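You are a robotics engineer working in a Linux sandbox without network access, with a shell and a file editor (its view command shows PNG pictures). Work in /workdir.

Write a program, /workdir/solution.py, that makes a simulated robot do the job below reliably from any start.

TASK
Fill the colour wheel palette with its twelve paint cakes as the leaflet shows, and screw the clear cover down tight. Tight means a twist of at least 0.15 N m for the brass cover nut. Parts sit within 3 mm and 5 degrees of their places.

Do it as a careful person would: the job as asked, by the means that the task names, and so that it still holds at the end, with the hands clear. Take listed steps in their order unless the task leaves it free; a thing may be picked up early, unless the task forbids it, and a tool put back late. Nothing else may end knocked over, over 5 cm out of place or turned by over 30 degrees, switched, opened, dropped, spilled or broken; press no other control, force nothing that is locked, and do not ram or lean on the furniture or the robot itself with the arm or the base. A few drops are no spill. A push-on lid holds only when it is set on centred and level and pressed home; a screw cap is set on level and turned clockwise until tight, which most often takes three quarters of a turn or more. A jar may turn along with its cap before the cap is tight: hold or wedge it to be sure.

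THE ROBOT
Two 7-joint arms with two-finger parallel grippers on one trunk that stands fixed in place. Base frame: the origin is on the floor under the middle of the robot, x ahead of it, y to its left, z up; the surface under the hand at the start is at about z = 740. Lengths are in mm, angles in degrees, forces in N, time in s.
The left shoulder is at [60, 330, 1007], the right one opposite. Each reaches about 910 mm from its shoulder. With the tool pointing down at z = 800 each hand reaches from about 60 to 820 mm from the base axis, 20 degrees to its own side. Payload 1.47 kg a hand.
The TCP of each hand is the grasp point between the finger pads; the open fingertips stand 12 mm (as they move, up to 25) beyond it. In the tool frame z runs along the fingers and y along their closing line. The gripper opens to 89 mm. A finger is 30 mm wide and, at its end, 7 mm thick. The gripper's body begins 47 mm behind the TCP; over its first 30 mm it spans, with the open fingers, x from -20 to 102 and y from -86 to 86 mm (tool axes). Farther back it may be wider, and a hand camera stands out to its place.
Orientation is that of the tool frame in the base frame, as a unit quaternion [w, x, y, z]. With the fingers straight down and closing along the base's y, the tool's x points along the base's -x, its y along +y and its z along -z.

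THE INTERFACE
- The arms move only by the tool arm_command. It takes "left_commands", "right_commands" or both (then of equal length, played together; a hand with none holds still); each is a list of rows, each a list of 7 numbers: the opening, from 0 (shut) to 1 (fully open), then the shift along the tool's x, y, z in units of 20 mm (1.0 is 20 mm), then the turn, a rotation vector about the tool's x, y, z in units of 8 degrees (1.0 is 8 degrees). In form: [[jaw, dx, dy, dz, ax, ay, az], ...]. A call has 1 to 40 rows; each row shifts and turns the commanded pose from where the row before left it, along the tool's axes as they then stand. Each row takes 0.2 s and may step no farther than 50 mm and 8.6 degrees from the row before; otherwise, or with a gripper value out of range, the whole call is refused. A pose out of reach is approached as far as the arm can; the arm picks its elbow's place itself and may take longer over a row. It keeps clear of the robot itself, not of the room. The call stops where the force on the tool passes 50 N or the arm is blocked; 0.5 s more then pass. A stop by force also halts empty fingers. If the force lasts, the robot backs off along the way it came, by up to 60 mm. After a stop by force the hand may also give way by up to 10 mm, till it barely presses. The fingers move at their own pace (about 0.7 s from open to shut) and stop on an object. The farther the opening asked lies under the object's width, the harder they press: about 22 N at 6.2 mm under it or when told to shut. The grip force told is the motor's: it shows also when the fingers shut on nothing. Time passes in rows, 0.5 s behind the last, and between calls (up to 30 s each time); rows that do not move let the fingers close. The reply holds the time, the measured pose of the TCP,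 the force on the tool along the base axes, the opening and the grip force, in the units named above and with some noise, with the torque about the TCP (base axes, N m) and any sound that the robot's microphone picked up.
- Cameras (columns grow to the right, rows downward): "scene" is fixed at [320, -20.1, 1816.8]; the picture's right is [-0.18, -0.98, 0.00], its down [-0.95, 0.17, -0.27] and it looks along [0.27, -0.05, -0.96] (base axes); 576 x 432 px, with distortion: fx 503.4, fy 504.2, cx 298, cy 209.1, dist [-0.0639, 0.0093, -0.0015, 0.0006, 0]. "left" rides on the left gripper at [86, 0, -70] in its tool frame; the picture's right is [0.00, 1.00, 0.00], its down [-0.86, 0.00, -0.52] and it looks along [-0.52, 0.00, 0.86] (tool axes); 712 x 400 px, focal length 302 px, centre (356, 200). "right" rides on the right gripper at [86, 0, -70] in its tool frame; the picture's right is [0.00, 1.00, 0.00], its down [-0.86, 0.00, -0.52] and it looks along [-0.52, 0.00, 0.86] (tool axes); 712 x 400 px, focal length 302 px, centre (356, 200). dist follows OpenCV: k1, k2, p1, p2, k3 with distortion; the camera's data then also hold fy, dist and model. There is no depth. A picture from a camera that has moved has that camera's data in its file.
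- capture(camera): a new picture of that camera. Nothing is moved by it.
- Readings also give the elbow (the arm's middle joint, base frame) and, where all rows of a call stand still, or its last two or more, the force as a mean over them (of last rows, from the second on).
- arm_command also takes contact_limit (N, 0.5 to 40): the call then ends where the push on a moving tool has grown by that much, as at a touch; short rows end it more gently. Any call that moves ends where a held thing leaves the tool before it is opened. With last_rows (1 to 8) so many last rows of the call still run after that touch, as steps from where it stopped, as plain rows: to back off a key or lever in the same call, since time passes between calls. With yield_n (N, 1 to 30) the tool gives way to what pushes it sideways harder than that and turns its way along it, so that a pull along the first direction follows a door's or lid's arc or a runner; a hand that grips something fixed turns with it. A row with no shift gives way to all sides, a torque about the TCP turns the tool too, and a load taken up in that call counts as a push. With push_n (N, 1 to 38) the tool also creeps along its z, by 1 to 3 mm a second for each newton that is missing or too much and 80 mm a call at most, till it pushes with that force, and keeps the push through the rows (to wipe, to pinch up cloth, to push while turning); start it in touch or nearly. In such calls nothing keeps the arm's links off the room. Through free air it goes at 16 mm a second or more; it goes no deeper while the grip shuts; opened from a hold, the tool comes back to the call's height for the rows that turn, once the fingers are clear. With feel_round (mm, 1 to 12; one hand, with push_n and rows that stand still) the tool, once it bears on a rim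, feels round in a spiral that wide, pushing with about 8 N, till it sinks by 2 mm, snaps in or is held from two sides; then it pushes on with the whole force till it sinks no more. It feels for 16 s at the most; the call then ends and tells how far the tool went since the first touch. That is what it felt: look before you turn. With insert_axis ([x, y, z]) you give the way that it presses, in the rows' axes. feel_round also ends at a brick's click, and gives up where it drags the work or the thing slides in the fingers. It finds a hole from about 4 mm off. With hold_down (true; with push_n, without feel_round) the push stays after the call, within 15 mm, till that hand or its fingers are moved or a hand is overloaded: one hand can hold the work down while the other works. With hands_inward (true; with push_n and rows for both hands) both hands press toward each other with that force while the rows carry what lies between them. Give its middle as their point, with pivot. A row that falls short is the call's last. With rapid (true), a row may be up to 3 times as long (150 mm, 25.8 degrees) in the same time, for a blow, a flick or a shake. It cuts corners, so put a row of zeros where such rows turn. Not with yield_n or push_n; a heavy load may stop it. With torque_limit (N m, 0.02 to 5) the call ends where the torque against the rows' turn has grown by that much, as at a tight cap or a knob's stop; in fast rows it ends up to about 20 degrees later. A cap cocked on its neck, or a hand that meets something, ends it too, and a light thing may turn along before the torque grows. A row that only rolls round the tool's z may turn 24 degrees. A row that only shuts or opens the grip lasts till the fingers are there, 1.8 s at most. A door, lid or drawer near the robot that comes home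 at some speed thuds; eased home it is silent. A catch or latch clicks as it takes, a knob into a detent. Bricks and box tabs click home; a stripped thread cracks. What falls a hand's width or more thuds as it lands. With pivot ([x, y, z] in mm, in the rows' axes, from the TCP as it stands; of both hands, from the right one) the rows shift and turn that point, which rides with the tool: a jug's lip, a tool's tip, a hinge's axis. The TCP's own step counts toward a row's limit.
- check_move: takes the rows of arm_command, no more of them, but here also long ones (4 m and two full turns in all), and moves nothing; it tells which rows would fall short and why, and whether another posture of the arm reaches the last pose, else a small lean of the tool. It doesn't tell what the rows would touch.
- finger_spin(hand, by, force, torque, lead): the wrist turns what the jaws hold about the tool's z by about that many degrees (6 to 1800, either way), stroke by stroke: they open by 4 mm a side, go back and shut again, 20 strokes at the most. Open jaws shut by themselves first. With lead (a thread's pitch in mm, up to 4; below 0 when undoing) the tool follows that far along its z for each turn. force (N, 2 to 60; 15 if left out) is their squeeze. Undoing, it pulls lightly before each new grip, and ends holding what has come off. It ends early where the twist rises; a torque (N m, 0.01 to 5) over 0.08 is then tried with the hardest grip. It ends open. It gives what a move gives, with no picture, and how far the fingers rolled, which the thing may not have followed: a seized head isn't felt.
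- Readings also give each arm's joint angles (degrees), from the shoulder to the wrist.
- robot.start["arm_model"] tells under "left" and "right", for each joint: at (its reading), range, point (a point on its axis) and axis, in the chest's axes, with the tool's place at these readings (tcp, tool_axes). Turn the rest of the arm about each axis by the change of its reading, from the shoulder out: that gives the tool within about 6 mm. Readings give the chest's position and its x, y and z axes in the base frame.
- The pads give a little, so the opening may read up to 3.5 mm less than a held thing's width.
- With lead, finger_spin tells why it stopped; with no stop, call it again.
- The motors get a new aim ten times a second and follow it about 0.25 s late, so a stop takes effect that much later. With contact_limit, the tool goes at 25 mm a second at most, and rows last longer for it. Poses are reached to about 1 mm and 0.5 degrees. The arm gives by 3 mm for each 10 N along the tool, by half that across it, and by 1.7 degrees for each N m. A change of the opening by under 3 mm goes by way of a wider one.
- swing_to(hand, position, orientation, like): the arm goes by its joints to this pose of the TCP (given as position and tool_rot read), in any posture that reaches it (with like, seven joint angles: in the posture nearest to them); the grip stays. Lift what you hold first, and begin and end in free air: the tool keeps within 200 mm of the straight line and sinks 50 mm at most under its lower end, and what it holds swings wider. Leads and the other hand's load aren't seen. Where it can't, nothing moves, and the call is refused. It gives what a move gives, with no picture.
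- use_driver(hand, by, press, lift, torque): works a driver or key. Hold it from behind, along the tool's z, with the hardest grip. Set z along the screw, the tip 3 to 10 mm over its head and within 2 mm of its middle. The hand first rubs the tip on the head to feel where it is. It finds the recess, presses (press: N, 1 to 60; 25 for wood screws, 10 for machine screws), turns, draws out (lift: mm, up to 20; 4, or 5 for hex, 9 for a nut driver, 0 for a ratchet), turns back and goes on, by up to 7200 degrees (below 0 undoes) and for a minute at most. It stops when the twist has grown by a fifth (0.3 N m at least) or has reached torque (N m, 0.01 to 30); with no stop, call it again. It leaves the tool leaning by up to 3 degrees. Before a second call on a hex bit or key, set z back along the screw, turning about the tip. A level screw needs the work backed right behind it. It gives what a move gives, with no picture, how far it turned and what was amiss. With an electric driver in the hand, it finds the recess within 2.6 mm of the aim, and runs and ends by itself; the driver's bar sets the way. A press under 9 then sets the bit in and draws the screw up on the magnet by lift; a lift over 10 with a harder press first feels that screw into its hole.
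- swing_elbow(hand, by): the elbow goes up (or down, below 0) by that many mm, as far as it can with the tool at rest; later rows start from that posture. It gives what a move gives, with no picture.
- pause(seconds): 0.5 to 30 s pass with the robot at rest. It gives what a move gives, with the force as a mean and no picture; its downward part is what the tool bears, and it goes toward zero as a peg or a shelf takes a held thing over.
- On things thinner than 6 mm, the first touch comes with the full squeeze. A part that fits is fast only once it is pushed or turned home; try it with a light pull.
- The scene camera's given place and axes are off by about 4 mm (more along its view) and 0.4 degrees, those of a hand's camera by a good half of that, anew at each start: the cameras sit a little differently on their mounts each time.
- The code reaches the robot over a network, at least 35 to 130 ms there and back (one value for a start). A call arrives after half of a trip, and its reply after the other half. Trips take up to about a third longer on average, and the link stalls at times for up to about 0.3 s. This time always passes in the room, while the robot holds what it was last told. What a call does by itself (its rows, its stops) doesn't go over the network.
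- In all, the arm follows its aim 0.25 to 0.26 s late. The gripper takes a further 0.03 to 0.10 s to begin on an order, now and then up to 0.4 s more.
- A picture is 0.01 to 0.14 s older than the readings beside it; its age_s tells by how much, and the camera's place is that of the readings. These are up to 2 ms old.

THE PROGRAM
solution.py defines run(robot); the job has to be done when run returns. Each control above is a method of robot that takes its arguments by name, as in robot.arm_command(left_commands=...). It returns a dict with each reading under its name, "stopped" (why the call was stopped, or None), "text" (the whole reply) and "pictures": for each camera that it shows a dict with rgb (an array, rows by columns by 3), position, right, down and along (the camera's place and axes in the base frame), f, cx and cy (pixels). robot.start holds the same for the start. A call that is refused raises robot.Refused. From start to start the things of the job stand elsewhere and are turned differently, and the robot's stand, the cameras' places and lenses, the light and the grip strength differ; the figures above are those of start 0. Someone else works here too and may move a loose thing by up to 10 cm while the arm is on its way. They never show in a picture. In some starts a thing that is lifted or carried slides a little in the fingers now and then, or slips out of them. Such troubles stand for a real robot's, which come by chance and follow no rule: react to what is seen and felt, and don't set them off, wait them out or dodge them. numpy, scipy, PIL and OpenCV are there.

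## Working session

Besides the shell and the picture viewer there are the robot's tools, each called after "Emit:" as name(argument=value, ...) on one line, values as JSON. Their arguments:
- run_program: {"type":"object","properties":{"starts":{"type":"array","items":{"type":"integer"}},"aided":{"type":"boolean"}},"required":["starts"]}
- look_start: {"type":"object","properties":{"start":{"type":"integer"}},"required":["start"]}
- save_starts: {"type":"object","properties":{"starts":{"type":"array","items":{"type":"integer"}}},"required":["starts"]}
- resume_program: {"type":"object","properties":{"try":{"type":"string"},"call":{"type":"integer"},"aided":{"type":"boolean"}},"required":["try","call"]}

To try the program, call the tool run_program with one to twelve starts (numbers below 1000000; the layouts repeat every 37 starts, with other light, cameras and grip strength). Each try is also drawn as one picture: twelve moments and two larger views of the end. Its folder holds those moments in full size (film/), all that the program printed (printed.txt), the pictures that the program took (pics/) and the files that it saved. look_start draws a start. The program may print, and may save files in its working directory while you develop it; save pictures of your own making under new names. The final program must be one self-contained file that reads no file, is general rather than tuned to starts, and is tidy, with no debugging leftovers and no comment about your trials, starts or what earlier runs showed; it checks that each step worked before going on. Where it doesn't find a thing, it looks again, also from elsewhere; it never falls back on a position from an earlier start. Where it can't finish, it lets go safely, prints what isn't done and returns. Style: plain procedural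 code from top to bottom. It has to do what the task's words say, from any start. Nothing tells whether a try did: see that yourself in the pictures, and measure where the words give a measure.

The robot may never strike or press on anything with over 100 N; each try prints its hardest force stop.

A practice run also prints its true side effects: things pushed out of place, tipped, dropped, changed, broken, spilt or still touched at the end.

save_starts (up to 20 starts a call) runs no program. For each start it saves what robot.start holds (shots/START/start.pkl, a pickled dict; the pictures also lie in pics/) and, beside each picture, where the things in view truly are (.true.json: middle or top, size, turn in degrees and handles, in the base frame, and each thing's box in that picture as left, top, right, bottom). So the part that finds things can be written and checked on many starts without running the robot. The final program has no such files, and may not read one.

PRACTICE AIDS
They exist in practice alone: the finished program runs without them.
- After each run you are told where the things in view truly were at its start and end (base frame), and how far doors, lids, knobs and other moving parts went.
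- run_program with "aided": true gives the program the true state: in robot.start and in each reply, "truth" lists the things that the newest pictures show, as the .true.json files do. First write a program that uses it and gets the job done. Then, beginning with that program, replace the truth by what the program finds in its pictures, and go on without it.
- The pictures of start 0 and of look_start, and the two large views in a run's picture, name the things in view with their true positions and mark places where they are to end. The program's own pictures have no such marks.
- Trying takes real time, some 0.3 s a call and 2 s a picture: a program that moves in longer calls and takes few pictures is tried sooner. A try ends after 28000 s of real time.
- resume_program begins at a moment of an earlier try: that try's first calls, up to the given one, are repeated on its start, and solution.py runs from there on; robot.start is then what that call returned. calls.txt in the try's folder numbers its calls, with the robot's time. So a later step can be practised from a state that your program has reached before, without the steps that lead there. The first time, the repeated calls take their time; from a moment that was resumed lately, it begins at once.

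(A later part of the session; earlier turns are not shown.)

View /tmp/a.png

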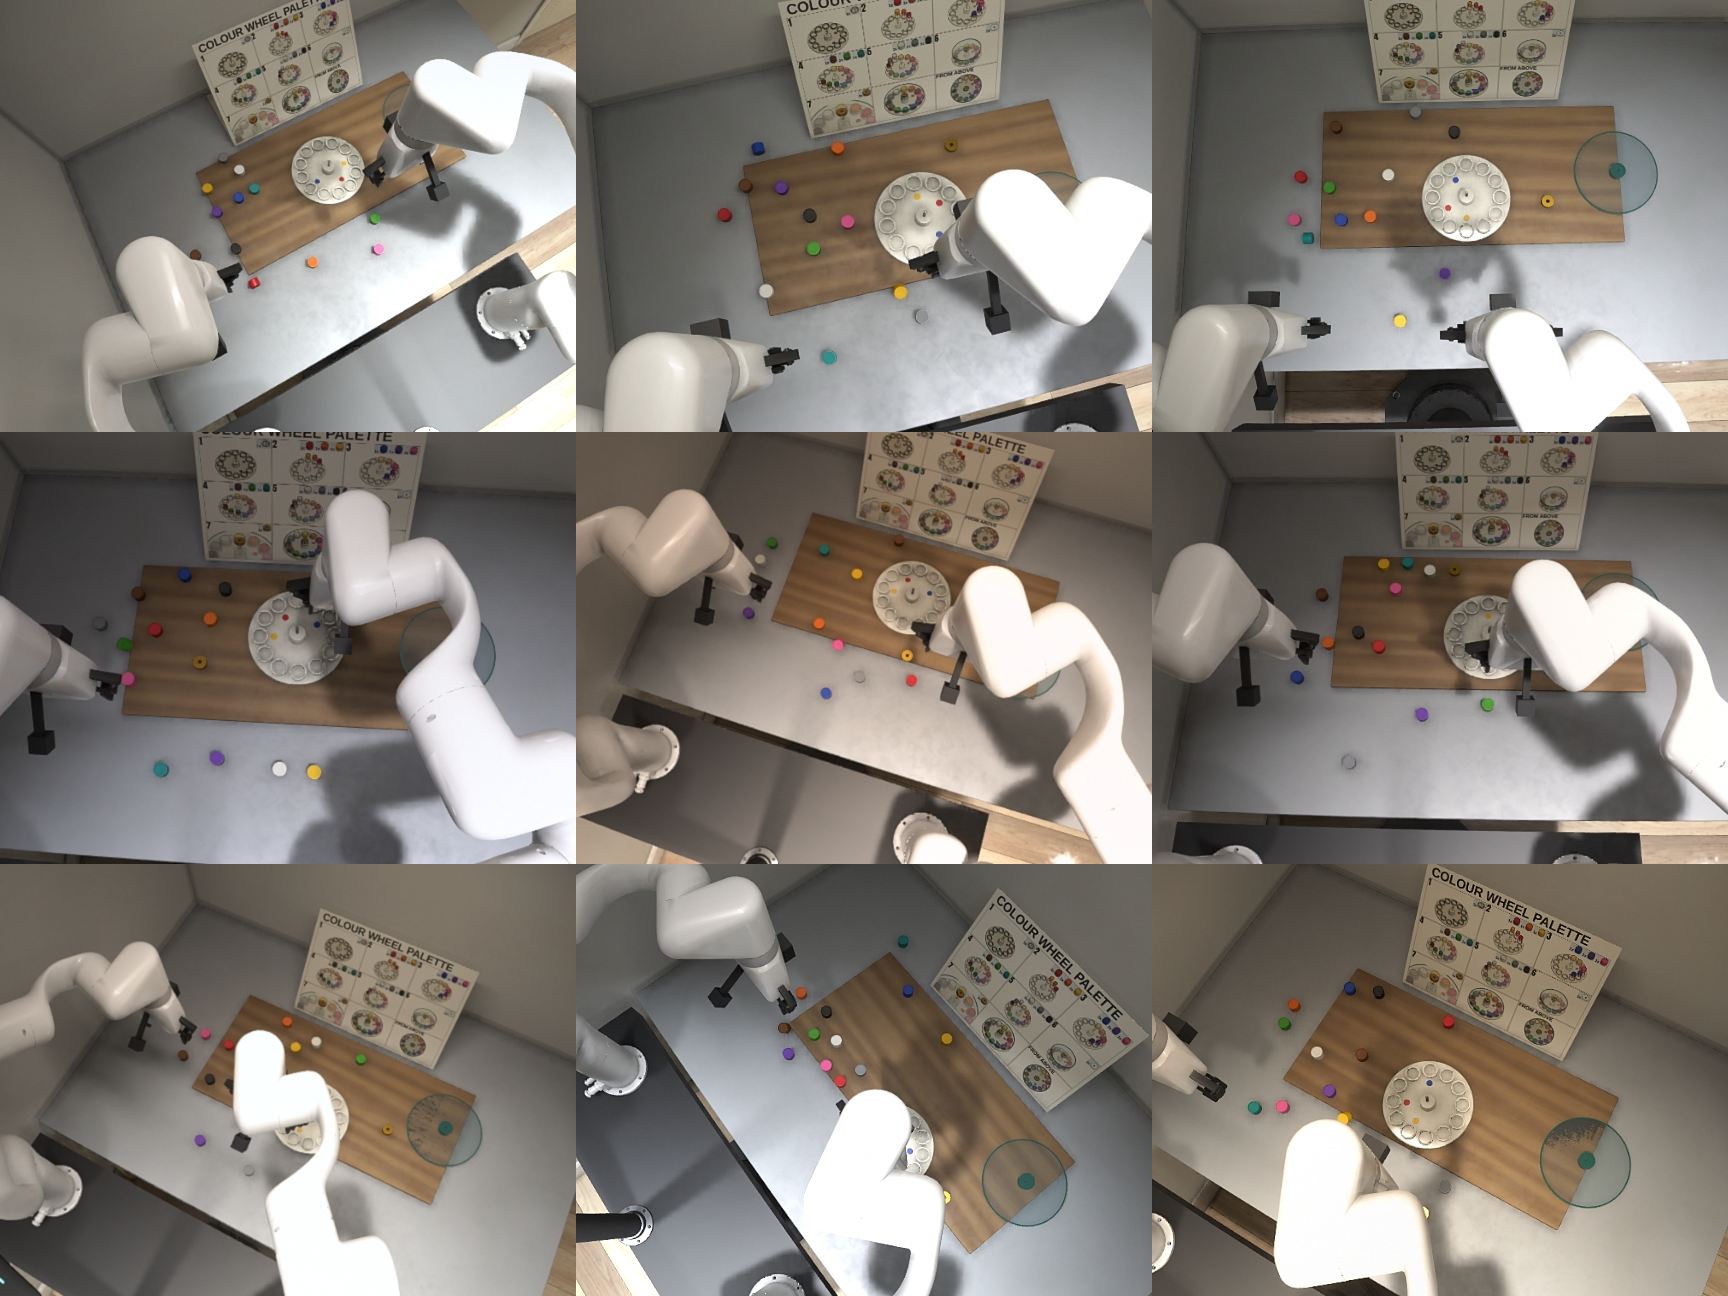

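```bash
cd /workdir; mkdir -p dev; cat > dev/base.py <<'E'
import numpy as np, cv2, pickle, json
from scipy.spatial.transform import Rotation as Rot
from PIL import Image
np.set_printoptions(precision=2,suppress=True,linewidth=160)
def pose(r,h):
    q=r[h+'_tool_rot']
    return np.array(r[h+'_position'],float),Rot.from_quat([q[1],q[2],q[3],q[0]]).as_matrix()
DOWN=np.diag([-1.,1,-1])
def Rz(a): return Rot.from_euler('z',a,degrees=True).as_matrix()
def Ry(a): return Rot.from_euler('y',a,degrees=True).as_matrix()
def Rx(a): return Rot.from_euler('x',a,degrees=True).as_matrix()
def rows_to(p0,R0,p1,R1,jaw,step=40,turn=8):
    rv=Rot.from_matrix(R0.T@R1).as_rotvec()
    n=int(max(1,np.ceil(np.linalg.norm(p1-p0)/step),np.ceil(np.degrees(np.linalg.norm(rv))/turn)))
    rows=[];R=R0
    for i in range(n):
        d=R.T@(p1-p0)/n
        rows.append([jaw,*(d/20),*(np.degrees(rv)/n/8)])
        R=R@Rot.from_rotvec(rv/n).as_matrix()
    return [[float(x) for x in r] for r in rows]
class S: pass
def go(robot,h,p,R,jaw=1.0,step=40,**k):
    p0,R0=pose(S.r,h)
    rows=rows_to(p0,R0,np.array(p,float),R,jaw,step)
    for i in range(0,len(rows),40):
        S.r=robot.arm_command(**{h+'_commands':rows[i:i+40]},**k)
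    p1,R1=pose(S.r,h)
    print('go',h,np.array(p),'err',p1-p,np.degrees(Rot.from_matrix(R1@R.T).as_rotvec()),S.r['stopped'],'F',S.r[h+'_ft_force'],'gap',S.r[h+'_finger_gap'],'J',S.r[h+'_joint angles'],'t',S.r['clock'],list(S.r.get('pictures',{})))
    return S.r
def cam_at(c,R): return np.array(c,float)-R@np.array([86,0,-70.])
def thing(r,n):
    return [t for t in r['truth'] if t['name']==n][0]
E
cat dev/base.py > solution.py; cat >> solution.py <<'E'
def run(robot):
    S.r=robot.start
    print(S.r.keys()); print(type(S.r['truth']))
    print([m for m in dir(robot) if not m.startswith('_')])
    h='right'
    r=go(robot,h,[500,-150,1000],DOWN)
    print(r['text']); print(r.keys())
    R=Ry(-20)@DOWN
    go(robot,h,cam_at([600,-165,1050],R),R); r=robot.capture(camera=h); print(r['text']); print(r.keys())
    for y in (-260,-165,-70):
        go(robot,h,cam_at([690,y,1040],R),R); robot.capture(camera=h)
    R=Ry(10)@DOWN
    for y in (-260,-165,-70):
        go(robot,h,cam_at([720,y,950],R),R); robot.capture(camera=h)
    R=DOWN
    go(robot,h,[522,-143,950],R)
    go(robot,h,[522,-143,860],R); robot.capture(camera=h)
    R=Ry(31)@DOWN
    go(robot,h,cam_at([522,-143,960],R),R); robot.capture(camera=h)
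    R=DOWN
    go(robot,h,[591,-492,900],R)
    go(robot,h,[591,-492,810],R); robot.capture(camera=h)
    go(robot,h,[666,-136,900],R)
    go(robot,h,[680,-136,830],R); robot.capture(camera=h)
E
```

```text
(no output)
```

```bash
cd /workdir; cat > dev/geo.py <<'E'
import numpy as np, json, cv2
def ray(c,u,v):
    x=(u-c['cx'])/c['f']; y=(v-c['cy'])/c.get('fy',c['f'])
    if 'dist' in c:
        K=np.array([[c['f'],0,c['cx']],[0,c['fy'],c['cy']],[0,0,1]])
        x,y=cv2.undistortPoints(np.array([[[u,v]]],float),K,np.array(c['dist'],float))[0,0]
    d=x*np.array(c['right'])+y*np.array(c['down'])+np.array(c['along'])
    return np.array(c['position']),d/np.linalg.norm(d)
def atz(c,u,v,z):
    o,d=ray(c,u,v); return o+d*(z-o[2])/d[2]
E
python3 -c "
import sys; sys.path.insert(0,'dev')
from geo import *
from PIL import Image
Image.open('shots/0/pics/000_scene.png').resize((1728,1296),Image.LANCZOS).crop((500,0,1400,600)).save('/tmp/a.png')
c=json.load(open('shots/0/pics/000_scene.json'))
for uv in [(236,146),(424,112),(218,20)]:
  for z in (740,800,900): print(uv,atz(c,*uv,z))
"
```

```text
(236, 146) [794.40317013  40.0145633  740.        ]
(236, 146) [767.96911533  36.66494053 800.        ]
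(236, 146) [723.91235733  31.08223591 900.        ]
(424, 112) [ 801.88781289 -409.54690843  740.        ]
(424, 112) [ 775.0367089  -387.84667208  800.        ]
(424, 112) [ 730.28486893 -351.67961149  900.        ]
(218, 20) [1141.21463952   36.66195165  740.        ]
(218, 20) [1095.4560229    33.49913859  800.        ]
(218, 20) [1019.19166188   28.2277835   900.        ]
```

View /tmp/a.png

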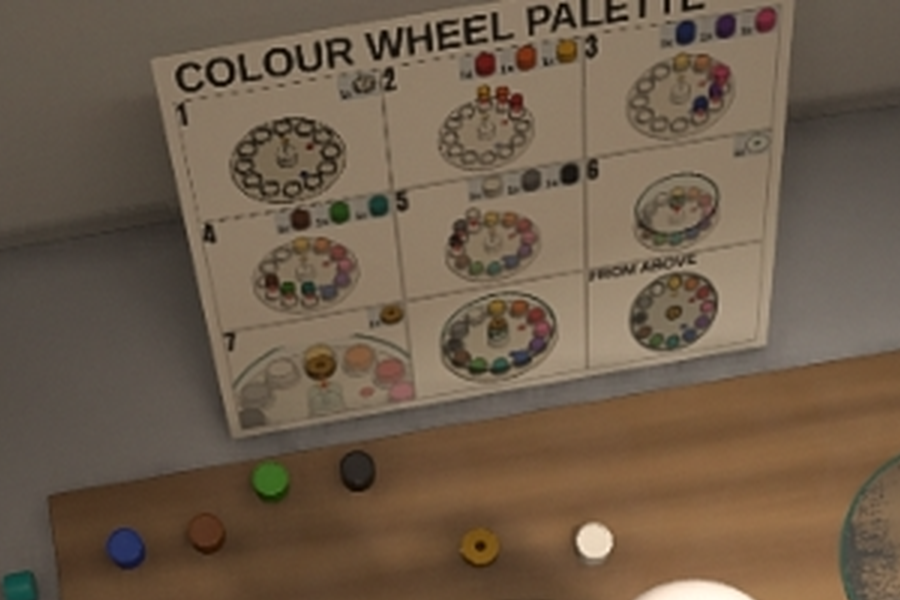

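Emit:
run_program(starts=[0], aided=true)

```text
start 0: the program ran to its end; ended at 24 s after 26 calls; force stops 0; side effects: none; picture: runs/004_start0/film.png
truly, at the start (base frame, mm): colour wheel palette middle [522.0, -143.0, 780.0], turned -89.0 degrees; yellow paint cake middle [388.0, -12.0, 750.0], turned -146.0 degrees; orange paint cake middle [535.0, 39.0, 759.0], turned -73.0 degrees; red paint cake middle [642.0, 233.0, 750.0], turned 167.0 degrees; pink paint cake middle [360.0, 80.0, 750.0], turned -171.0 degrees; purple paint cake middle [495.0, 112.0, 759.0], turned 87.0 degrees; blue paint cake middle [712.0, 120.0, 759.0], turned 41.0 degrees; teal paint cake middle [698.0, 202.0, 753.0], turned -179.0 degrees; green paint cake middle [744.0, 7.0, 759.0], turned 6.0 degrees; brown paint cake middle [713.0, 60.0, 759.0], turned 2.0 degrees; black paint cake middle [741.0, -58.0, 759.0], turned -161.0 degrees; grey paint cake middle [570.0, 187.0, 754.0], turned 23.0 degrees; white paint cake middle [653.0, -218.0, 759.0], turned -73.0 degrees; clear palette cover middle [591.0, -492.0, 758.0], turned 1.0 degrees; brass cover nut middle [666.0, -136.0, 756.0], turned -44.0 degrees; paint project board middle [610.0, -165.0, 744.0], turned -90.0 degrees
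truly, at the end (base frame, mm): colour wheel palette middle [522.0, -143.0, 780.0], turned -89.0 degrees; yellow paint cake middle [388.0, -12.0, 750.0], turned -146.0 degrees; orange paint cake middle [535.0, 39.0, 759.0], turned -73.0 degrees; red paint cake middle [642.0, 233.0, 750.0], turned 167.0 degrees; pink paint cake middle [360.0, 80.0, 750.0], turned -171.0 degrees; purple paint cake middle [495.0, 112.0, 759.0], turned 87.0 degrees; blue paint cake middle [712.0, 120.0, 759.0], turned 41.0 degrees; teal paint cake middle [698.0, 202.0, 753.0], turned -179.0 degrees; green paint cake middle [744.0, 7.0, 759.0], turned 6.0 degrees; brown paint cake middle [713.0, 60.0, 759.0], turned 2.0 degrees; black paint cake middle [741.0, -58.0, 759.0], turned -161.0 degrees; grey paint cake middle [570.0, 187.0, 754.0], turned 23.0 degrees; white paint cake middle [653.0, -218.0, 759.0], turned -73.0 degrees; clear palette cover middle [591.0, -492.0, 758.0], turned 1.0 degrees; brass cover nut middle [666.0, -136.0, 756.0], turned -44.0 degrees; paint project board middle [610.0, -165.0, 744.0], turned -90.0 degrees
', 'right_elbow', "right joints allow a turn about the tool's z of", 'chest position', 'chest axes', 'truth', 'pictures'])
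go right [ 704.75 -165.   1013.64] err [ 1.75 -1.8   4.66] [ 0.25 -0.04 -0.07] None F [0.6, 0.2, -0.7] gap 88.7 J [48.0, 28.9, -42.4, 84.1, 18.3, 54.7, -175.4] t 3.3 []
taken
dict_keys(['stopped', 'text', 'taken', 'truth', 'pictures'])
go right [ 794.75 -260.   1003.64] err [ 2.55  1.6  -1.84] [-0.06  0.08  0.34] None F [0.0, -0.3, 0.8] gap 88.7 J [9.6, 42.1, -6.3, 57.8, 2.7, 60.5, -175.6] t 4.9 []
go right [ 794.75 -165.   1003.64] err [-0.45  0.    0.16] [-0.03 -0.04 -0.47] None F [-0.3, 0.5, -0.9] gap 88.7 J [16.8, 47.2, -6.0, 48.6, -0.4, 64.9, -166.0] t 6.3 []
go right [ 794.75  -70.   1003.64] err [ -0.45 -32.2   -2.24] [ 0.02 -0.04 -0.11] None F [-0.1, 0.4, -1.1] gap 88.7 J [20.3, 62.7, -5.9, 21.3, -1.0, 77.2, -161.4] t 7.6 []
go right [ 792.54 -260.    866.13] err [ -1.34 140.   121.47] [  0.01 -27.02   0.12] None F [0.0, 0.7, -0.1] gap 88.7 J [18.6, 62.3, -5.0, 22.9, -0.4, 78.5, -163.2] t 9.2 []
go right [ 792.54 -165.    866.13] err [ -1.54  43.7  119.17] [  0.01 -26.68   0.12] None F [0.8, 0.4, -0.1] gap 88.7 J [18.5, 61.9, -5.0, 24.0, -0.4, 78.1, -163.2] t 10.9 []
go right [792.54 -70.   866.13] err [ -2.44 -51.3  117.57] [ -0.11 -26.44   0.13] None F [-0.3, -0.6, -0.8] gap 88.7 J [18.6, 61.5, -5.0, 25.0, -0.4, 77.8, -163.2] t 11.7 []
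go right [ 522 -143  950] err [ 1.5  0.3 -0.9] [ 0.11 -0.23  0.  ] None F [0.5, 0.9, 0.3] gap 88.7 J [22.8, 6.5, -0.8, 112.2, 0.1, 61.1, -158.0] t 14.1 []
go right [ 522 -143  860] err [-0.4  0.1 -0.9] [ 0.    0.23 -0.11] None F [0.4, 0.5, 0.8] gap 88.7 J [26.1, 13.3, -4.3, 119.2, 1.4, 47.8, -158.9] t 15.3 []
go right [ 559.66 -143.    855.71] err [-2.76  1.3   1.89] [ 0.11  0.1  -0.03] None F [-0.1, 0.7, -0.1] gap 88.7 J [17.6, 44.4, -1.5, 70.3, 9.6, 95.3, -165.5] t 16.9 []
go right [ 591 -492  900] err [ 2.9 -2.2 -0.9] [-0.23 -0.46  0.11] None F [0.1, 0.4, 0.6] gap 88.7 J [-66.9, 35.1, 61.0, 100.6, -34.0, 64.5, -175.2] t 19.4 []
go right [ 591 -492  810] err [-1.6  1.5  0. ] [0.11 0.34 0.23] None F [0.1, 0.0, 0.5] gap 88.7 J [-62.6, 41.5, 53.7, 105.1, -40.6, 55.3, -171.0] t 20.6 []
go right [ 666 -136  900] err [-0.4 -5.6 -0.5] [-0.23  0.   -0.23] None F [0.1, -0.8, -0.8] gap 88.7 J [-16.5, 47.7, 53.0, 76.2, -38.0, 74.4, -142.7] t 23.3 []
go right [ 680 -136  830] err [-2.1  3.   1.7] [0.   0.11 0.23] None F [0.1, -0.5, 0.0] gap 88.7 J [-14.1, 55.2, 50.7, 75.0, -42.7, 69.3, -141.3] t 24.2 []
```

```bash
cd /workdir; ls runs/004_start0 runs/004_start0/pics; head -c 4500 runs/004_start0/printed.txt; cat runs/004_start0/calls.txt | cut -c1-200 | head -8
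```

```text
runs/004_start0:
calls.txt
film
film.png
pics
printed.txt
solution.py

runs/004_start0/pics:
000_left.json
000_left.png
000_right.json
000_right.png
000_scene.json
000_scene.png
003_right.json
003_right.png
005_right.json
005_right.png
008_right.json
008_right.png
010_right.json
010_right.png
012_right.json
012_right.png
014_right.json
014_right.png
017_right.json
017_right.png
020_right.json
020_right.png
023_right.json
023_right.png
026_right.json
026_right.png
030_right.json
030_right.png
dict_keys(['stopped', 'text', 'clock', 'left_position', 'left_tool_rot', 'left_ft_force', 'left_torque', 'left_finger_gap', 'left_finger_force', 'left_joint angles', 'left_elbow', 'right_position', 'right_tool_rot', 'right_ft_force', 'right_torque', 'right_finger_gap', 'right_finger_force', 'right_joint angles', 'right_elbow', 'chest position', 'chest axes', 'truth', 'pictures', 'arm_model'])
<class 'list'>
['Refused', 'start']
go right [ 500 -150 1000] err [-2.6  1.4 -1.5] [0. 0. 0.] None F [-0.1, 0.3, -0.8] gap 88.7 J [86.2, -0.8, -63.4, 112.1, -0.7, 68.3, -157.0] t 1.1 []
clock: 1.1
left_position: [513.3, 243.6, 1000.8]
left_tool_rot: [0.0, -0.001, 1.0, 0.0]
left_ft_force: [-0.6, 0.0, -0.9]
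left_torque: [-0.01, 0.03, -0.02]
left_finger_gap: 88.9
left_finger_force: 0.1
left_joint angles: [10.0, -2.7, 0.8, 114.4, 0.0, 68.3, -169.2]
left_elbow: [97.0, 323.4, 1303.0]
right_position: [497.4, -148.6, 998.5]
right_tool_rot: [0.0, 0.0, 1.0, 0.0]
right_ft_force: [-0.1, 0.3, -0.8]
right_torque: [-0.02, -0.03, -0.03]
right_finger_gap: 88.7
right_finger_force: 0.2
right_joint angles: [86.2, -0.8, -63.4, 112.1, -0.7, 68.3, -157.0]
right_elbow: [110.4, -314.9, 1299.6]
right joints allow a turn about the tool's z of: [330.0, -60.0]
chest position: [0.1, 0.0, 1006.9]
chest axes: [[1.0, 0.0, 0.0], [0.0, 1.0, 0.0], [0.0, 0.0, 1.0]]
dict_keys(['stopped', 'text', 'clock', 'left_position', 'left_tool_rot', 'left_ft_force', 'left_torque', 'left_finger_gap', 'left_finger_force', 'left_joint angles', 'left_elbow', 'right_position', 'right_tool_rot', 'right_ft_force', 'right_torque', 'right_finger_gap', 'right_finger_force', 'right_joint angles', 'right_elbow', "right joints allow a turn about the tool's z of", 'chest position', 'chest axes', 'truth', 'pictures'])
go right [ 704.75 -165.   1013.64] err [ 1.75 -1.8   4.66] [ 0.25 -0.04 -0.07] None F [0.6, 0.2, -0.7] gap 88.7 J [48.0, 28.9, -42.4, 84.1, 18.3, 54.7, -175.4] t 3.3 []
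taken
dict_keys(['stopped', 'text', 'taken', 'truth', 'pictures'])
go right [ 794.75 -260.   1003.64] err [ 2.55  1.6  -1.84] [-0.06  0.08  0.34] None F [0.0, -0.3, 0.8] gap 88.7 J [9.6, 42.1, -6.3, 57.8, 2.7, 60.5, -175.6] t 4.9 []
go right [ 794.75 -165.   1003.64] err [-0.45  0.    0.16] [-0.03 -0.04 -0.47] None F [-0.3, 0.5, -0.9] gap 88.7 J [16.8, 47.2, -6.0, 48.6, -0.4, 64.9, -166.0] t 6.3 []
go right [ 794.75  -70.   1003.64] err [ -0.45 -32.2   -2.24] [ 0.02 -0.04 -0.11] None F [-0.1, 0.4, -1.1] gap 88.7 J [20.3, 62.7, -5.9, 21.3, -1.0, 77.2, -161.4] t 7.6 []
go right [ 792.54 -260.    866.13] err [ -1.34 140.   121.47] [  0.01 -27.02   0.12] None F [0.0, 0.7, -0.1] gap 88.7 J [18.6, 62.3, -5.0, 22.9, -0.4, 78.5, -163.2] t 9.2 []
go right [ 792.54 -165.    866.13] err [ -1.54  43.7  119.17] [  0.01 -26.68   0.12] None F [0.8, 0.4, -0.1] gap 88.7 J [18.5, 61.9, -5.0, 24.0, -0.4, 78.1, -163.2] t 10.9 []
go right [792.54 -70.   866.13] err [ -2.44 -51.3  117.57] [ -0.11 -26.44   0.13] None F [-0.3, -0.6, -0.8] gap 88.7 J [18.6, 61.5, -5.0, 25.0, -0.4, 77.8, -163.2] t 11.7 []
go right [ 522 -143  950] err [ 1.5  0.3 -0.9] [ 0.11 -0.23  0.  ] None F [0.5, 0.9, 0.3] gap 88.7 J [22.8, 6.5, -0.8, 112.2, 0.1, 61.1, -158.0] t 14.1 []
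go right [ 522 -143  860] err [-0.4  0.1 -0.9] [ 0.    0.23 -0.11] None F [0.4, 0.5, 0.8] gap 88.7 J [26.1, 13.3, -4.3, 119.2, 1.4, 47.8, -158.9] t 15.3 []
go right [ 559.66 -143.    855.71] err [-2.76  1.3   1.89] [ 0.11  0.1  -0.03] None F [-0.1, 0.7, -0.1] gap 88.7 J [17.6, 44.4, -1.5, 70.3, 9.6, 95.3, -165.5] t 16.9 []
go right [ 591 -492  900] err [ 2.9 -2.2 -0.9] [-0.23 -0.46  0.11] None F [0.1, 0.4, 0.6] gap 88.7 J [-66.9, 35.1, 61.0, 100.6, -34.0, 64.5, -175.2] t 19.4 []
go right [ 591 -492  810] err [-1.6  1.5  0. ] [0.11 0.34 0.23] None F [0.1, 0.0, 0.5] gap 88.7 J [-62.6, 41.5, 53.7, 105.1, -40.6, 55.3, -171.0] t 20.6 []
go right [ 666 -136  900] err [-0.4 -5.6 -0.5] [-0.23  0.   -0.23] None F [0.1, -0.8, -0.8] gap 88.7 J [-16.5, 47.7, 53.0, 76.2, -38.0, 74.4, -142.7] t 23.3 []
go right [ 680 -136  830] err [-2.1  3.   1.7] [0.   0.11 0.23] None F [0.1, -0.5, 0.0] gap 88.7 J [-14.1, 55.2, 50.7, 75.0, -42.7, 69.3, -141.3] t 24.2 []
1 1.1 s arm_command
2 3.3 s arm_command
3 3.4 s capture
4 4.9 s arm_command
5 5.0 s capture
6 6.3 s arm_command
7 6.4 s capture
8 7.6 s arm_command
```

```bash
cd /workdir; cat > dev/mont.py <<'E'
import sys
from PIL import Image
# mont.py out cols scale files...
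out,cols,sc=sys.argv[1],int(sys.argv[2]),float(sys.argv[3])
ims=[Image.open(f).convert('RGB') for f in sys.argv[4:]]
w=int(max(m.width for m in ims)*sc);h=int(max(m.height for m in ims)*sc)
W=Image.new('RGB',(w*cols,h*((len(ims)+cols-1)//cols)))
from PIL import ImageDraw
for i,m in enumerate(ims):
    m=m.resize((int(m.width*sc),int(m.height*sc)),Image.LANCZOS)
    ImageDraw.Draw(m).text((4,4),sys.argv[4+i].split('/')[-1],fill=(255,0,255))
    W.paste(m,(i%cols*w,i//cols*h))
W.save(out)
E
python3 -c "
from PIL import Image
Image.open('runs/004_start0/pics/008_right.png').rotate(180).resize((1780,1000),Image.LANCZOS).save('/tmp/a.png')
Image.open('runs/004_start0/pics/005_right.png').rotate(180).resize((1780,1000),Image.LANCZOS).save('/tmp/c.png')
"
cd runs/004_start0/pics; python3 ../../../dev/mont.py /tmp/b.png 2 1.3 020_right.png 023_right.png 026_right.png 030_right.png
```

```text
(no output)
```

View /tmp/a.png

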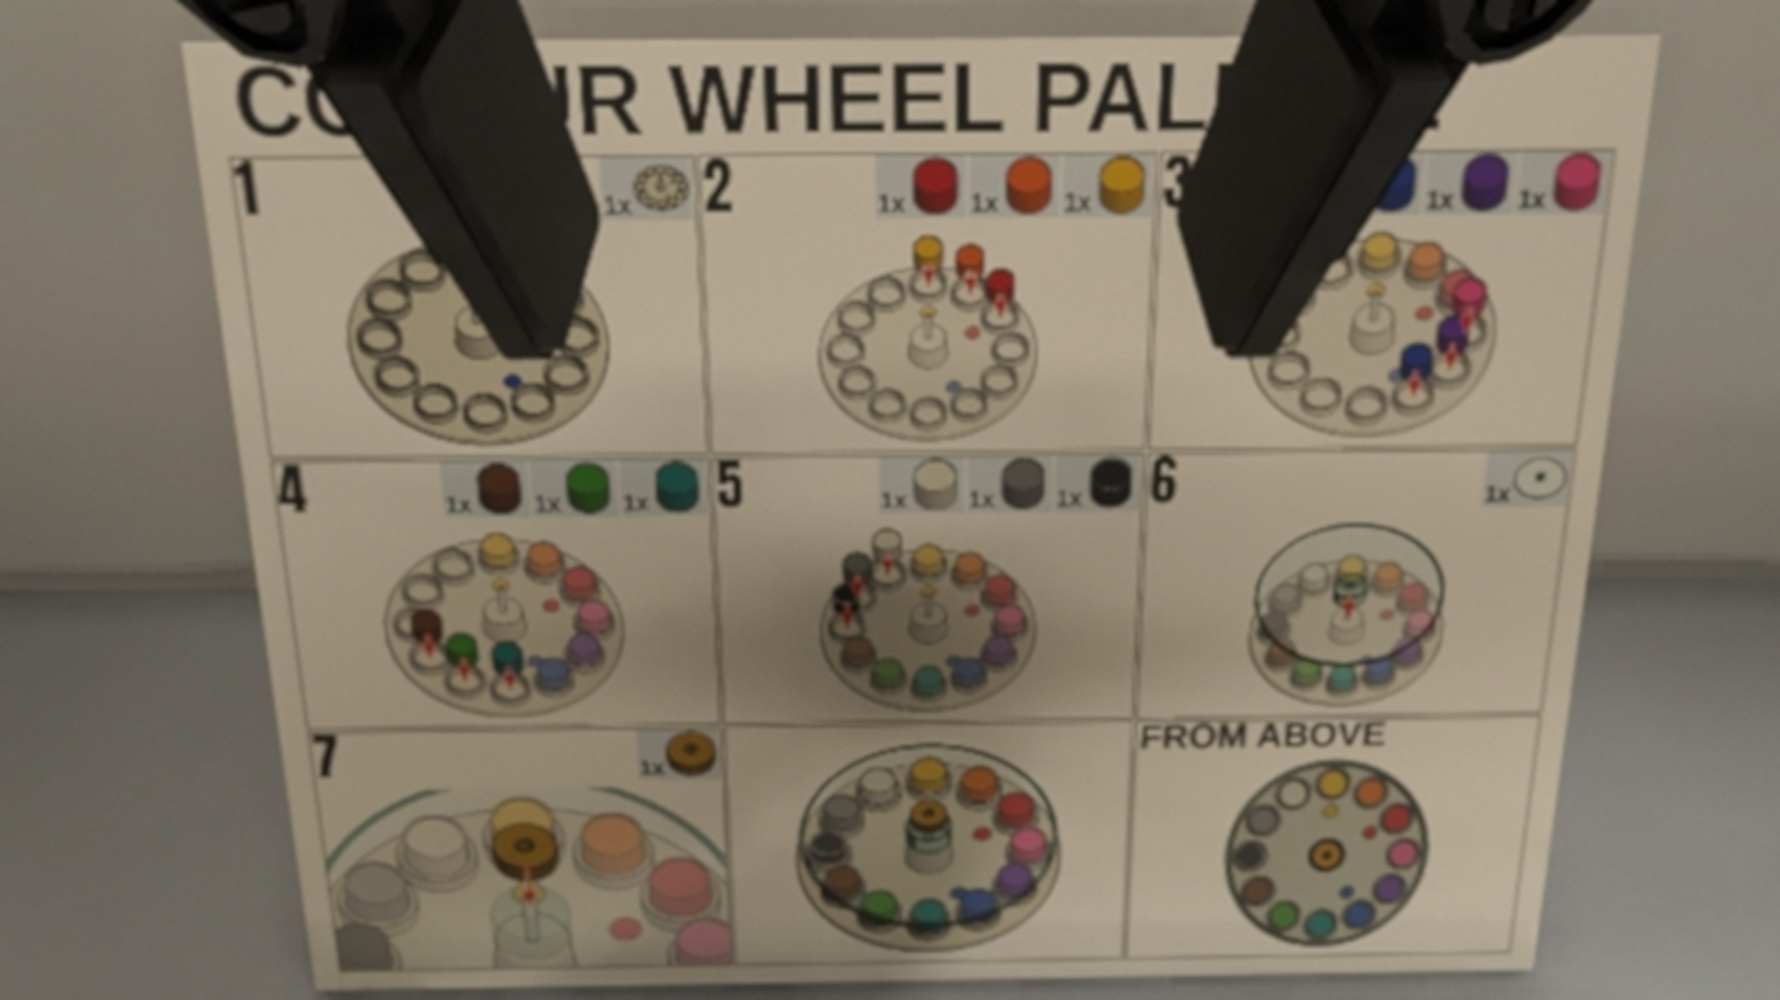

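View /tmp/b.png

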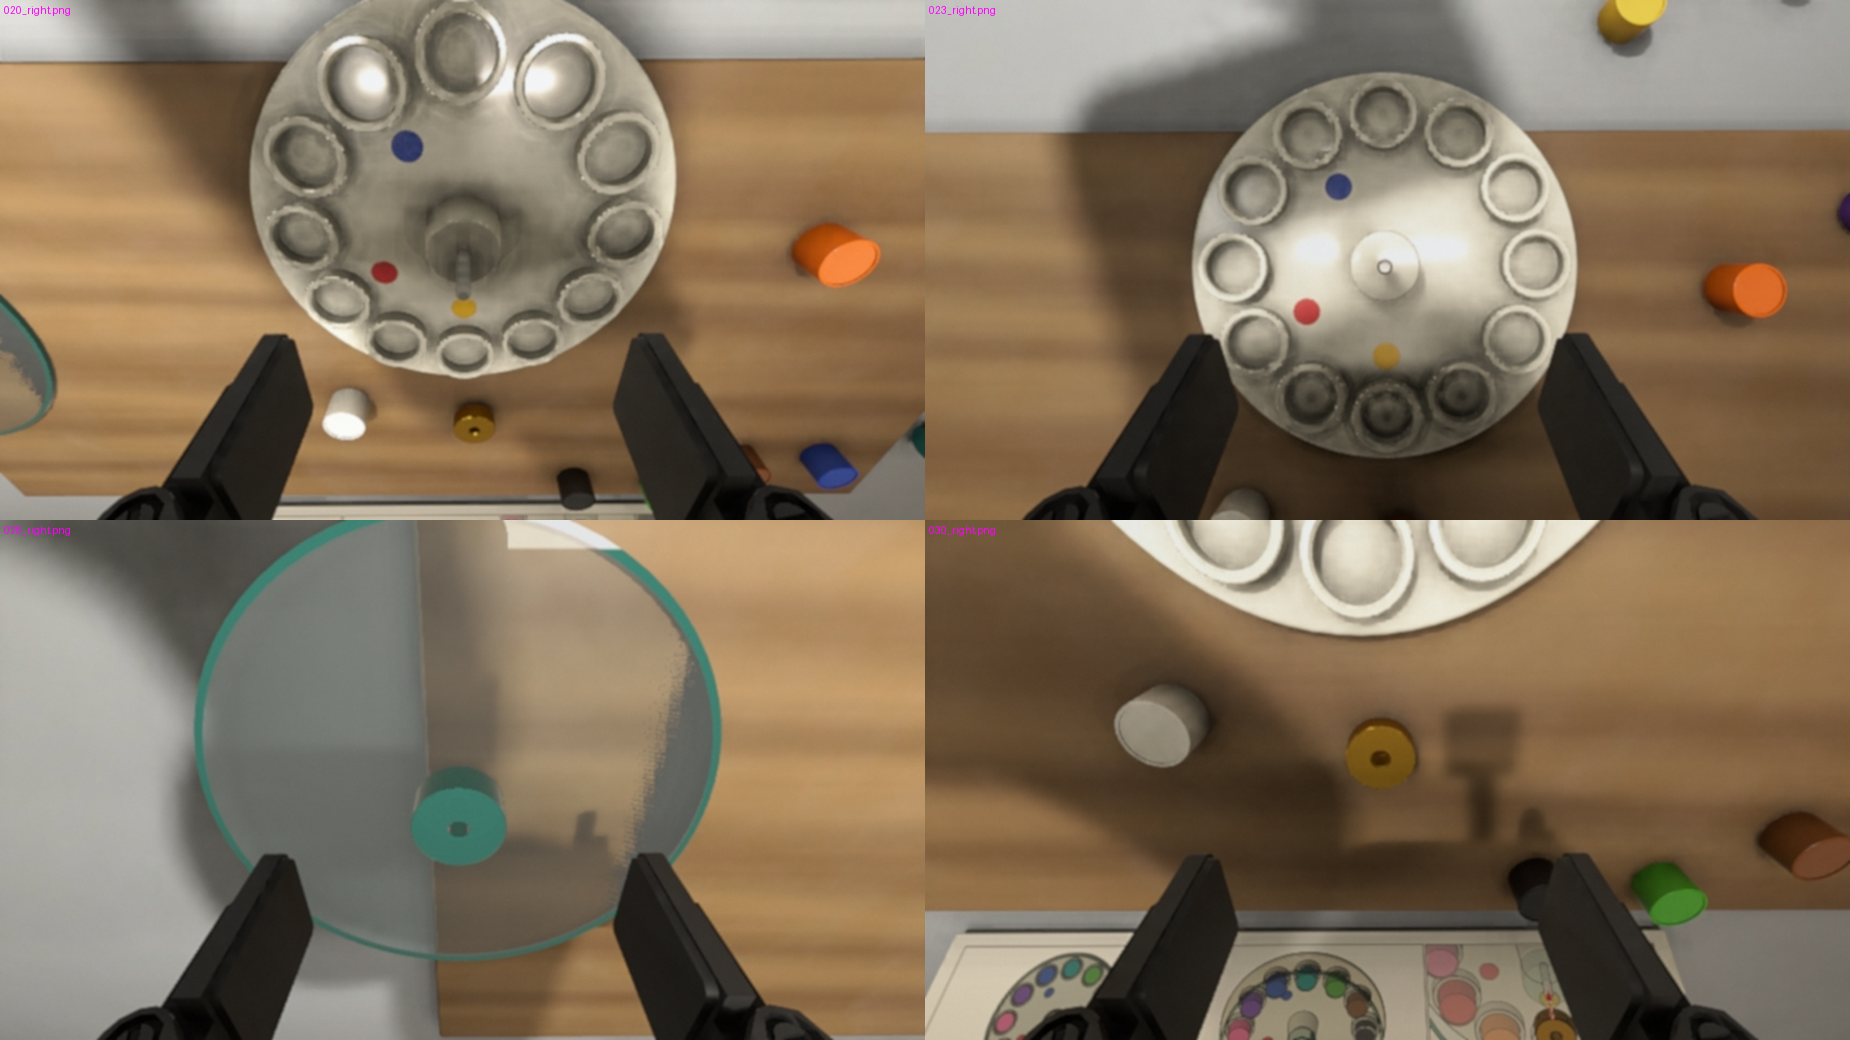

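```bash
cd /workdir; cat dev/base.py > solution.py; cat >> solution.py <<'E'
LOG=[]
def cap(robot,h,tag):
    r=robot.capture(camera=h)
    LOG.append(dict(tag=tag,pic=r['pictures'][h],state={k:v for k,v in S.r.items() if k not in('pictures','text')},truth=r['truth']))
def still(robot,h,jaw,n=2):
    S.r=robot.arm_command(**{h+'_commands':[[jaw,0,0,0,0,0,0]]*n})
    print('   still',S.r[h+'_position'],S.r[h+'_tool_rot'],S.r[h+'_ft_force'],S.r[h+'_finger_gap'],S.r['clock'])
def gs(robot,h,p,R,jaw=1.0):
    go(robot,h,p,R,jaw); still(robot,h,jaw)
def run(robot):
    S.r=robot.start
    h='right'
    go(robot,h,[600,-320,900],DOWN); print(S.r[h+'_position'])
    for i in range(3): still(robot,h,1.0,1)
    S.r=robot.pause(seconds=1); print(S.r[h+'_position'])
    for d in (0.3,0.3,-0.3,-0.3,1,1):
        S.r=robot.arm_command(right_commands=[[1,d/20,0,0,0,0,0]]); print(d,S.r[h+'_position'])
    for jaw in (1.0,0.6,0.4,0.29,0.0):
        gs(robot,h,[600,-320,785],DOWN,jaw)
        cap(robot,h,'jaw%.2f'%jaw)
        S.r=robot.arm_command(right_commands=[[jaw,0,0,0.05,0,0,0]]*30,contact_limit=2)
        print('touch',jaw,S.r[h+'_position'],S.r[h+'_ft_force'],S.r[h+'_finger_gap'],S.r['stopped'])
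        still(robot,h,jaw)
    print(S.r['text'])
    print(robot.check_move(right_commands=[[1,-20,0,-3,0,0,0]])['text'])
    gs(robot,h,[600,-320,900],DOWN)
    c=np.array([522,-143,760.])
    for yaw,tilt,d in [(0,0,200),(0,25,200),(-45,0,170),(-90,0,170),(-90,25,200),(-135,0,170),(-180,0,170),(-180,25,200),(-180,-25,200),(-90,-20,200)]:
        R=Rz(yaw)@Ry(tilt)@DOWN
        along=R@np.array([-0.5186,0,0.8551])
        gs(robot,h,cam_at(c-along*(d+30),R),R); cap(robot,h,'pal')
    R=Rz(-90)@DOWN
    gs(robot,h,[522,-143,900],R)
    gs(robot,h,[522,-143,842],R); cap(robot,h,'stud')
    gs(robot,h,[522,-223,842],R); gs(robot,h,[522,-223,790],R); cap(robot,h,'well')
    gs(robot,h,[522,-223,900],R)
    gs(robot,h,[535,39,900],R); gs(robot,h,[535,39,785],R); cap(robot,h,'cake')
    gs(robot,h,[535,39,900],R)
    h='left'
    gs(robot,h,[698,202,900],DOWN)
    for yaw in (90,180,270):
        R=Rz(yaw)@DOWN
        gs(robot,h,[698,202,900],R);gs(robot,h,[698,202,800],R);cap(robot,h,'lying');gs(robot,h,[698,202,900],R)
    pickle.dump(LOG,open('log.pkl','wb'))
E
```

```text
(no output)
```

Emit:
run_program(starts=[0], aided=true)

```text
start 0: the program ran to its end; ended at 131 s after 111 calls; force stops 0; side effects: none; picture: runs/005_start0/film.png
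truly, at the start (base frame, mm): colour wheel palette middle [522.0, -143.0, 780.0], turned -89.0 degrees; yellow paint cake middle [388.0, -12.0, 750.0], turned -146.0 degrees; orange paint cake middle [535.0, 39.0, 759.0], turned -73.0 degrees; red paint cake middle [642.0, 233.0, 750.0], turned 167.0 degrees; pink paint cake middle [360.0, 80.0, 750.0], turned -171.0 degrees; purple paint cake middle [495.0, 112.0, 759.0], turned 87.0 degrees; blue paint cake middle [712.0, 120.0, 759.0], turned 41.0 degrees; teal paint cake middle [698.0, 202.0, 753.0], turned -179.0 degrees; green paint cake middle [744.0, 7.0, 759.0], turned 6.0 degrees; brown paint cake middle [713.0, 60.0, 759.0], turned 2.0 degrees; black paint cake middle [741.0, -58.0, 759.0], turned -161.0 degrees; grey paint cake middle [570.0, 187.0, 754.0], turned 23.0 degrees; white paint cake middle [653.0, -218.0, 759.0], turned -73.0 degrees; clear palette cover middle [591.0, -492.0, 758.0], turned 1.0 degrees; brass cover nut middle [666.0, -136.0, 756.0], turned -44.0 degrees; paint project board middle [610.0, -165.0, 744.0], turned -90.0 degrees
truly, at the end (base frame, mm): colour wheel palette middle [522.0, -143.0, 780.0], turned -89.0 degrees; yellow paint cake middle [388.0, -12.0, 750.0], turned -146.0 degrees; orange paint cake middle [535.0, 39.0, 759.0], turned -73.0 degrees; red paint cake middle [642.0, 233.0, 750.0], turned 167.0 degrees; pink paint cake middle [360.0, 80.0, 750.0], turned -171.0 degrees; purple paint cake middle [495.0, 112.0, 759.0], turned 87.0 degrees; blue paint cake middle [712.0, 120.0, 759.0], turned 41.0 degrees; teal paint cake middle [698.0, 202.0, 753.0], turned -179.0 degrees; green paint cake middle [744.0, 7.0, 759.0], turned 6.0 degrees; brown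 paint cake middle [713.0, 60.0, 759.0], turned 2.0 degrees; black paint cake middle [741.0, -58.0, 759.0], turned -161.0 degrees; grey paint cake middle [570.0, 187.0, 754.0], turned 23.0 degrees; white paint cake middle [653.0, -218.0, 759.0], turned -73.0 degrees; clear palette cover middle [591.0, -492.0, 758.0], turned 1.0 degrees; brass cover nut middle [666.0, -136.0, 756.0], turned -44.0 degrees; paint project board middle [610.0, -165.0, 744.0], turned -90.0 degrees
-13.2, 63.3, -43.8] t 98.3 []
   still [532.6, 42.6, 899.9] [-0.001, 0.707, 0.707, -0.001] [0.4, -0.4, 0.0] 88.6 99.3
go left [698 202 900] err [ 0.2 -0.2 -1.3] [0. 0. 0.] None F [1.3, 0.0, 0.7] gap 88.9 J [10.1, 39.8, 2.0, 71.7, -1.4, 68.6, -167.9] t 101.8 []
   still [698.1, 201.7, 898.0] [0.0, 0.0, 1.0, 0.0] [0.1, -0.7, -1.0] 88.9 103.7
go left [698 202 900] err [ 0.4 -0.2  2.8] [-0.32  0.    0.32] None F [0.3, 0.0, -0.2] gap 88.9 J [20.6, 40.3, -14.2, 71.2, 10.0, 69.5, -83.6] t 106.7 []
   still [698.5, 202.0, 902.8] [0.0, 0.708, -0.707, 0.002] [0.4, 0.1, 0.8] 88.9 107.6
go left [698 202 800] err [-2.5  0.4 -0.1] [0.32 0.32 0.16] None F [-0.1, 0.3, 0.0] gap 88.9 J [20.1, 46.4, -12.3, 78.2, 10.3, 56.9, -84.0] t 109.0 []
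   still [695.8, 202.4, 800.7] [-0.001, 0.708, -0.706, -0.003] [0.2, 0.2, 0.0] 88.9 110.0
go left [698 202 900] err [ 1.9 -0.4 -0.5] [-0.32 -0.16  0.08] None F [-0.2, 0.4, 0.5] gap 88.9 J [20.7, 40.9, -14.5, 70.9, 10.3, 69.3, -83.9] t 111.4 []
   still [699.9, 201.6, 899.4] [0.001, 0.708, -0.707, 0.001] [-0.9, -0.2, 0.6] 88.9 112.4
go left [698 202 900] err [-1.   1.8  0.2] [-0.11  0.34 -0.34] None F [1.3, 0.3, 0.5] gap 88.9 J [30.5, 43.2, -30.3, 71.1, 21.5, 71.4, -0.2] t 115.4 []
   still [697.1, 203.4, 900.7] [0.002, 1.0, -0.005, -0.002] [-0.2, 0.0, -0.4] 88.9 116.4
go left [698 202 800] err [ 1.3 -1.  -1.2] [ 0.11 -0.11  0.34] None F [-1.1, -0.2, -0.1] gap 88.9 J [29.9, 49.8, -27.1, 76.7, 23.8, 59.0, -0.8] t 117.5 []
   still [698.8, 200.7, 798.6] [-0.001, 1.0, 0.003, 0.002] [-1.3, -0.1, 1.0] 88.9 118.5
go left [698 202 900] err [-2.4  1.2 -0.6] [ 0.11 -0.   -0.23] None F [-0.3, -0.3, 0.5] gap 88.9 J [31.2, 42.8, -30.8, 72.2, 21.5, 70.6, 0.0] t 120.5 []
   still [695.5, 203.2, 899.4] [-0.001, 1.0, -0.002, 0.0] [0.2, 0.2, 0.9] 88.9 122.3
go left [698 202 900] err [3.  0.8 2.1] [-0.   -0.16  0.32] None F [0.0, -0.5, 0.9] gap 88.9 J [38.3, 48.5, -45.3, 69.0, 33.4, 75.1, 85.2] t 125.3 []
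   still [701.0, 202.3, 902.2] [0.001, 0.707, 0.708, 0.0] [0.5, -0.5, -0.3] 88.9 126.2
go left [698 202 800] err [ 1.4  0.6 -1.1] [-0.08 -0.08  0.08] None F [-0.7, -0.2, 0.8] gap 88.9 J [38.1, 54.4, -41.0, 75.8, 36.7, 62.9, 82.7] t 127.4 []
   still [699.3, 201.6, 797.8] [0.001, 0.707, 0.708, 0.0] [0.6, 0.1, 0.6] 88.9 128.4
go left [698 202 900] err [-2.9  0.6 -0.2] [0.   0.   0.08] None F [0.2, 0.2, 0.2] gap 88.9 J [39.4, 47.4, -45.5, 71.4, 33.1, 74.1, 84.8] t 129.7 []
   still [695.5, 202.9, 900.2] [0.0, 0.707, 0.708, 0.0] [-0.4, -0.5, -0.4] 88.9 130.6
```

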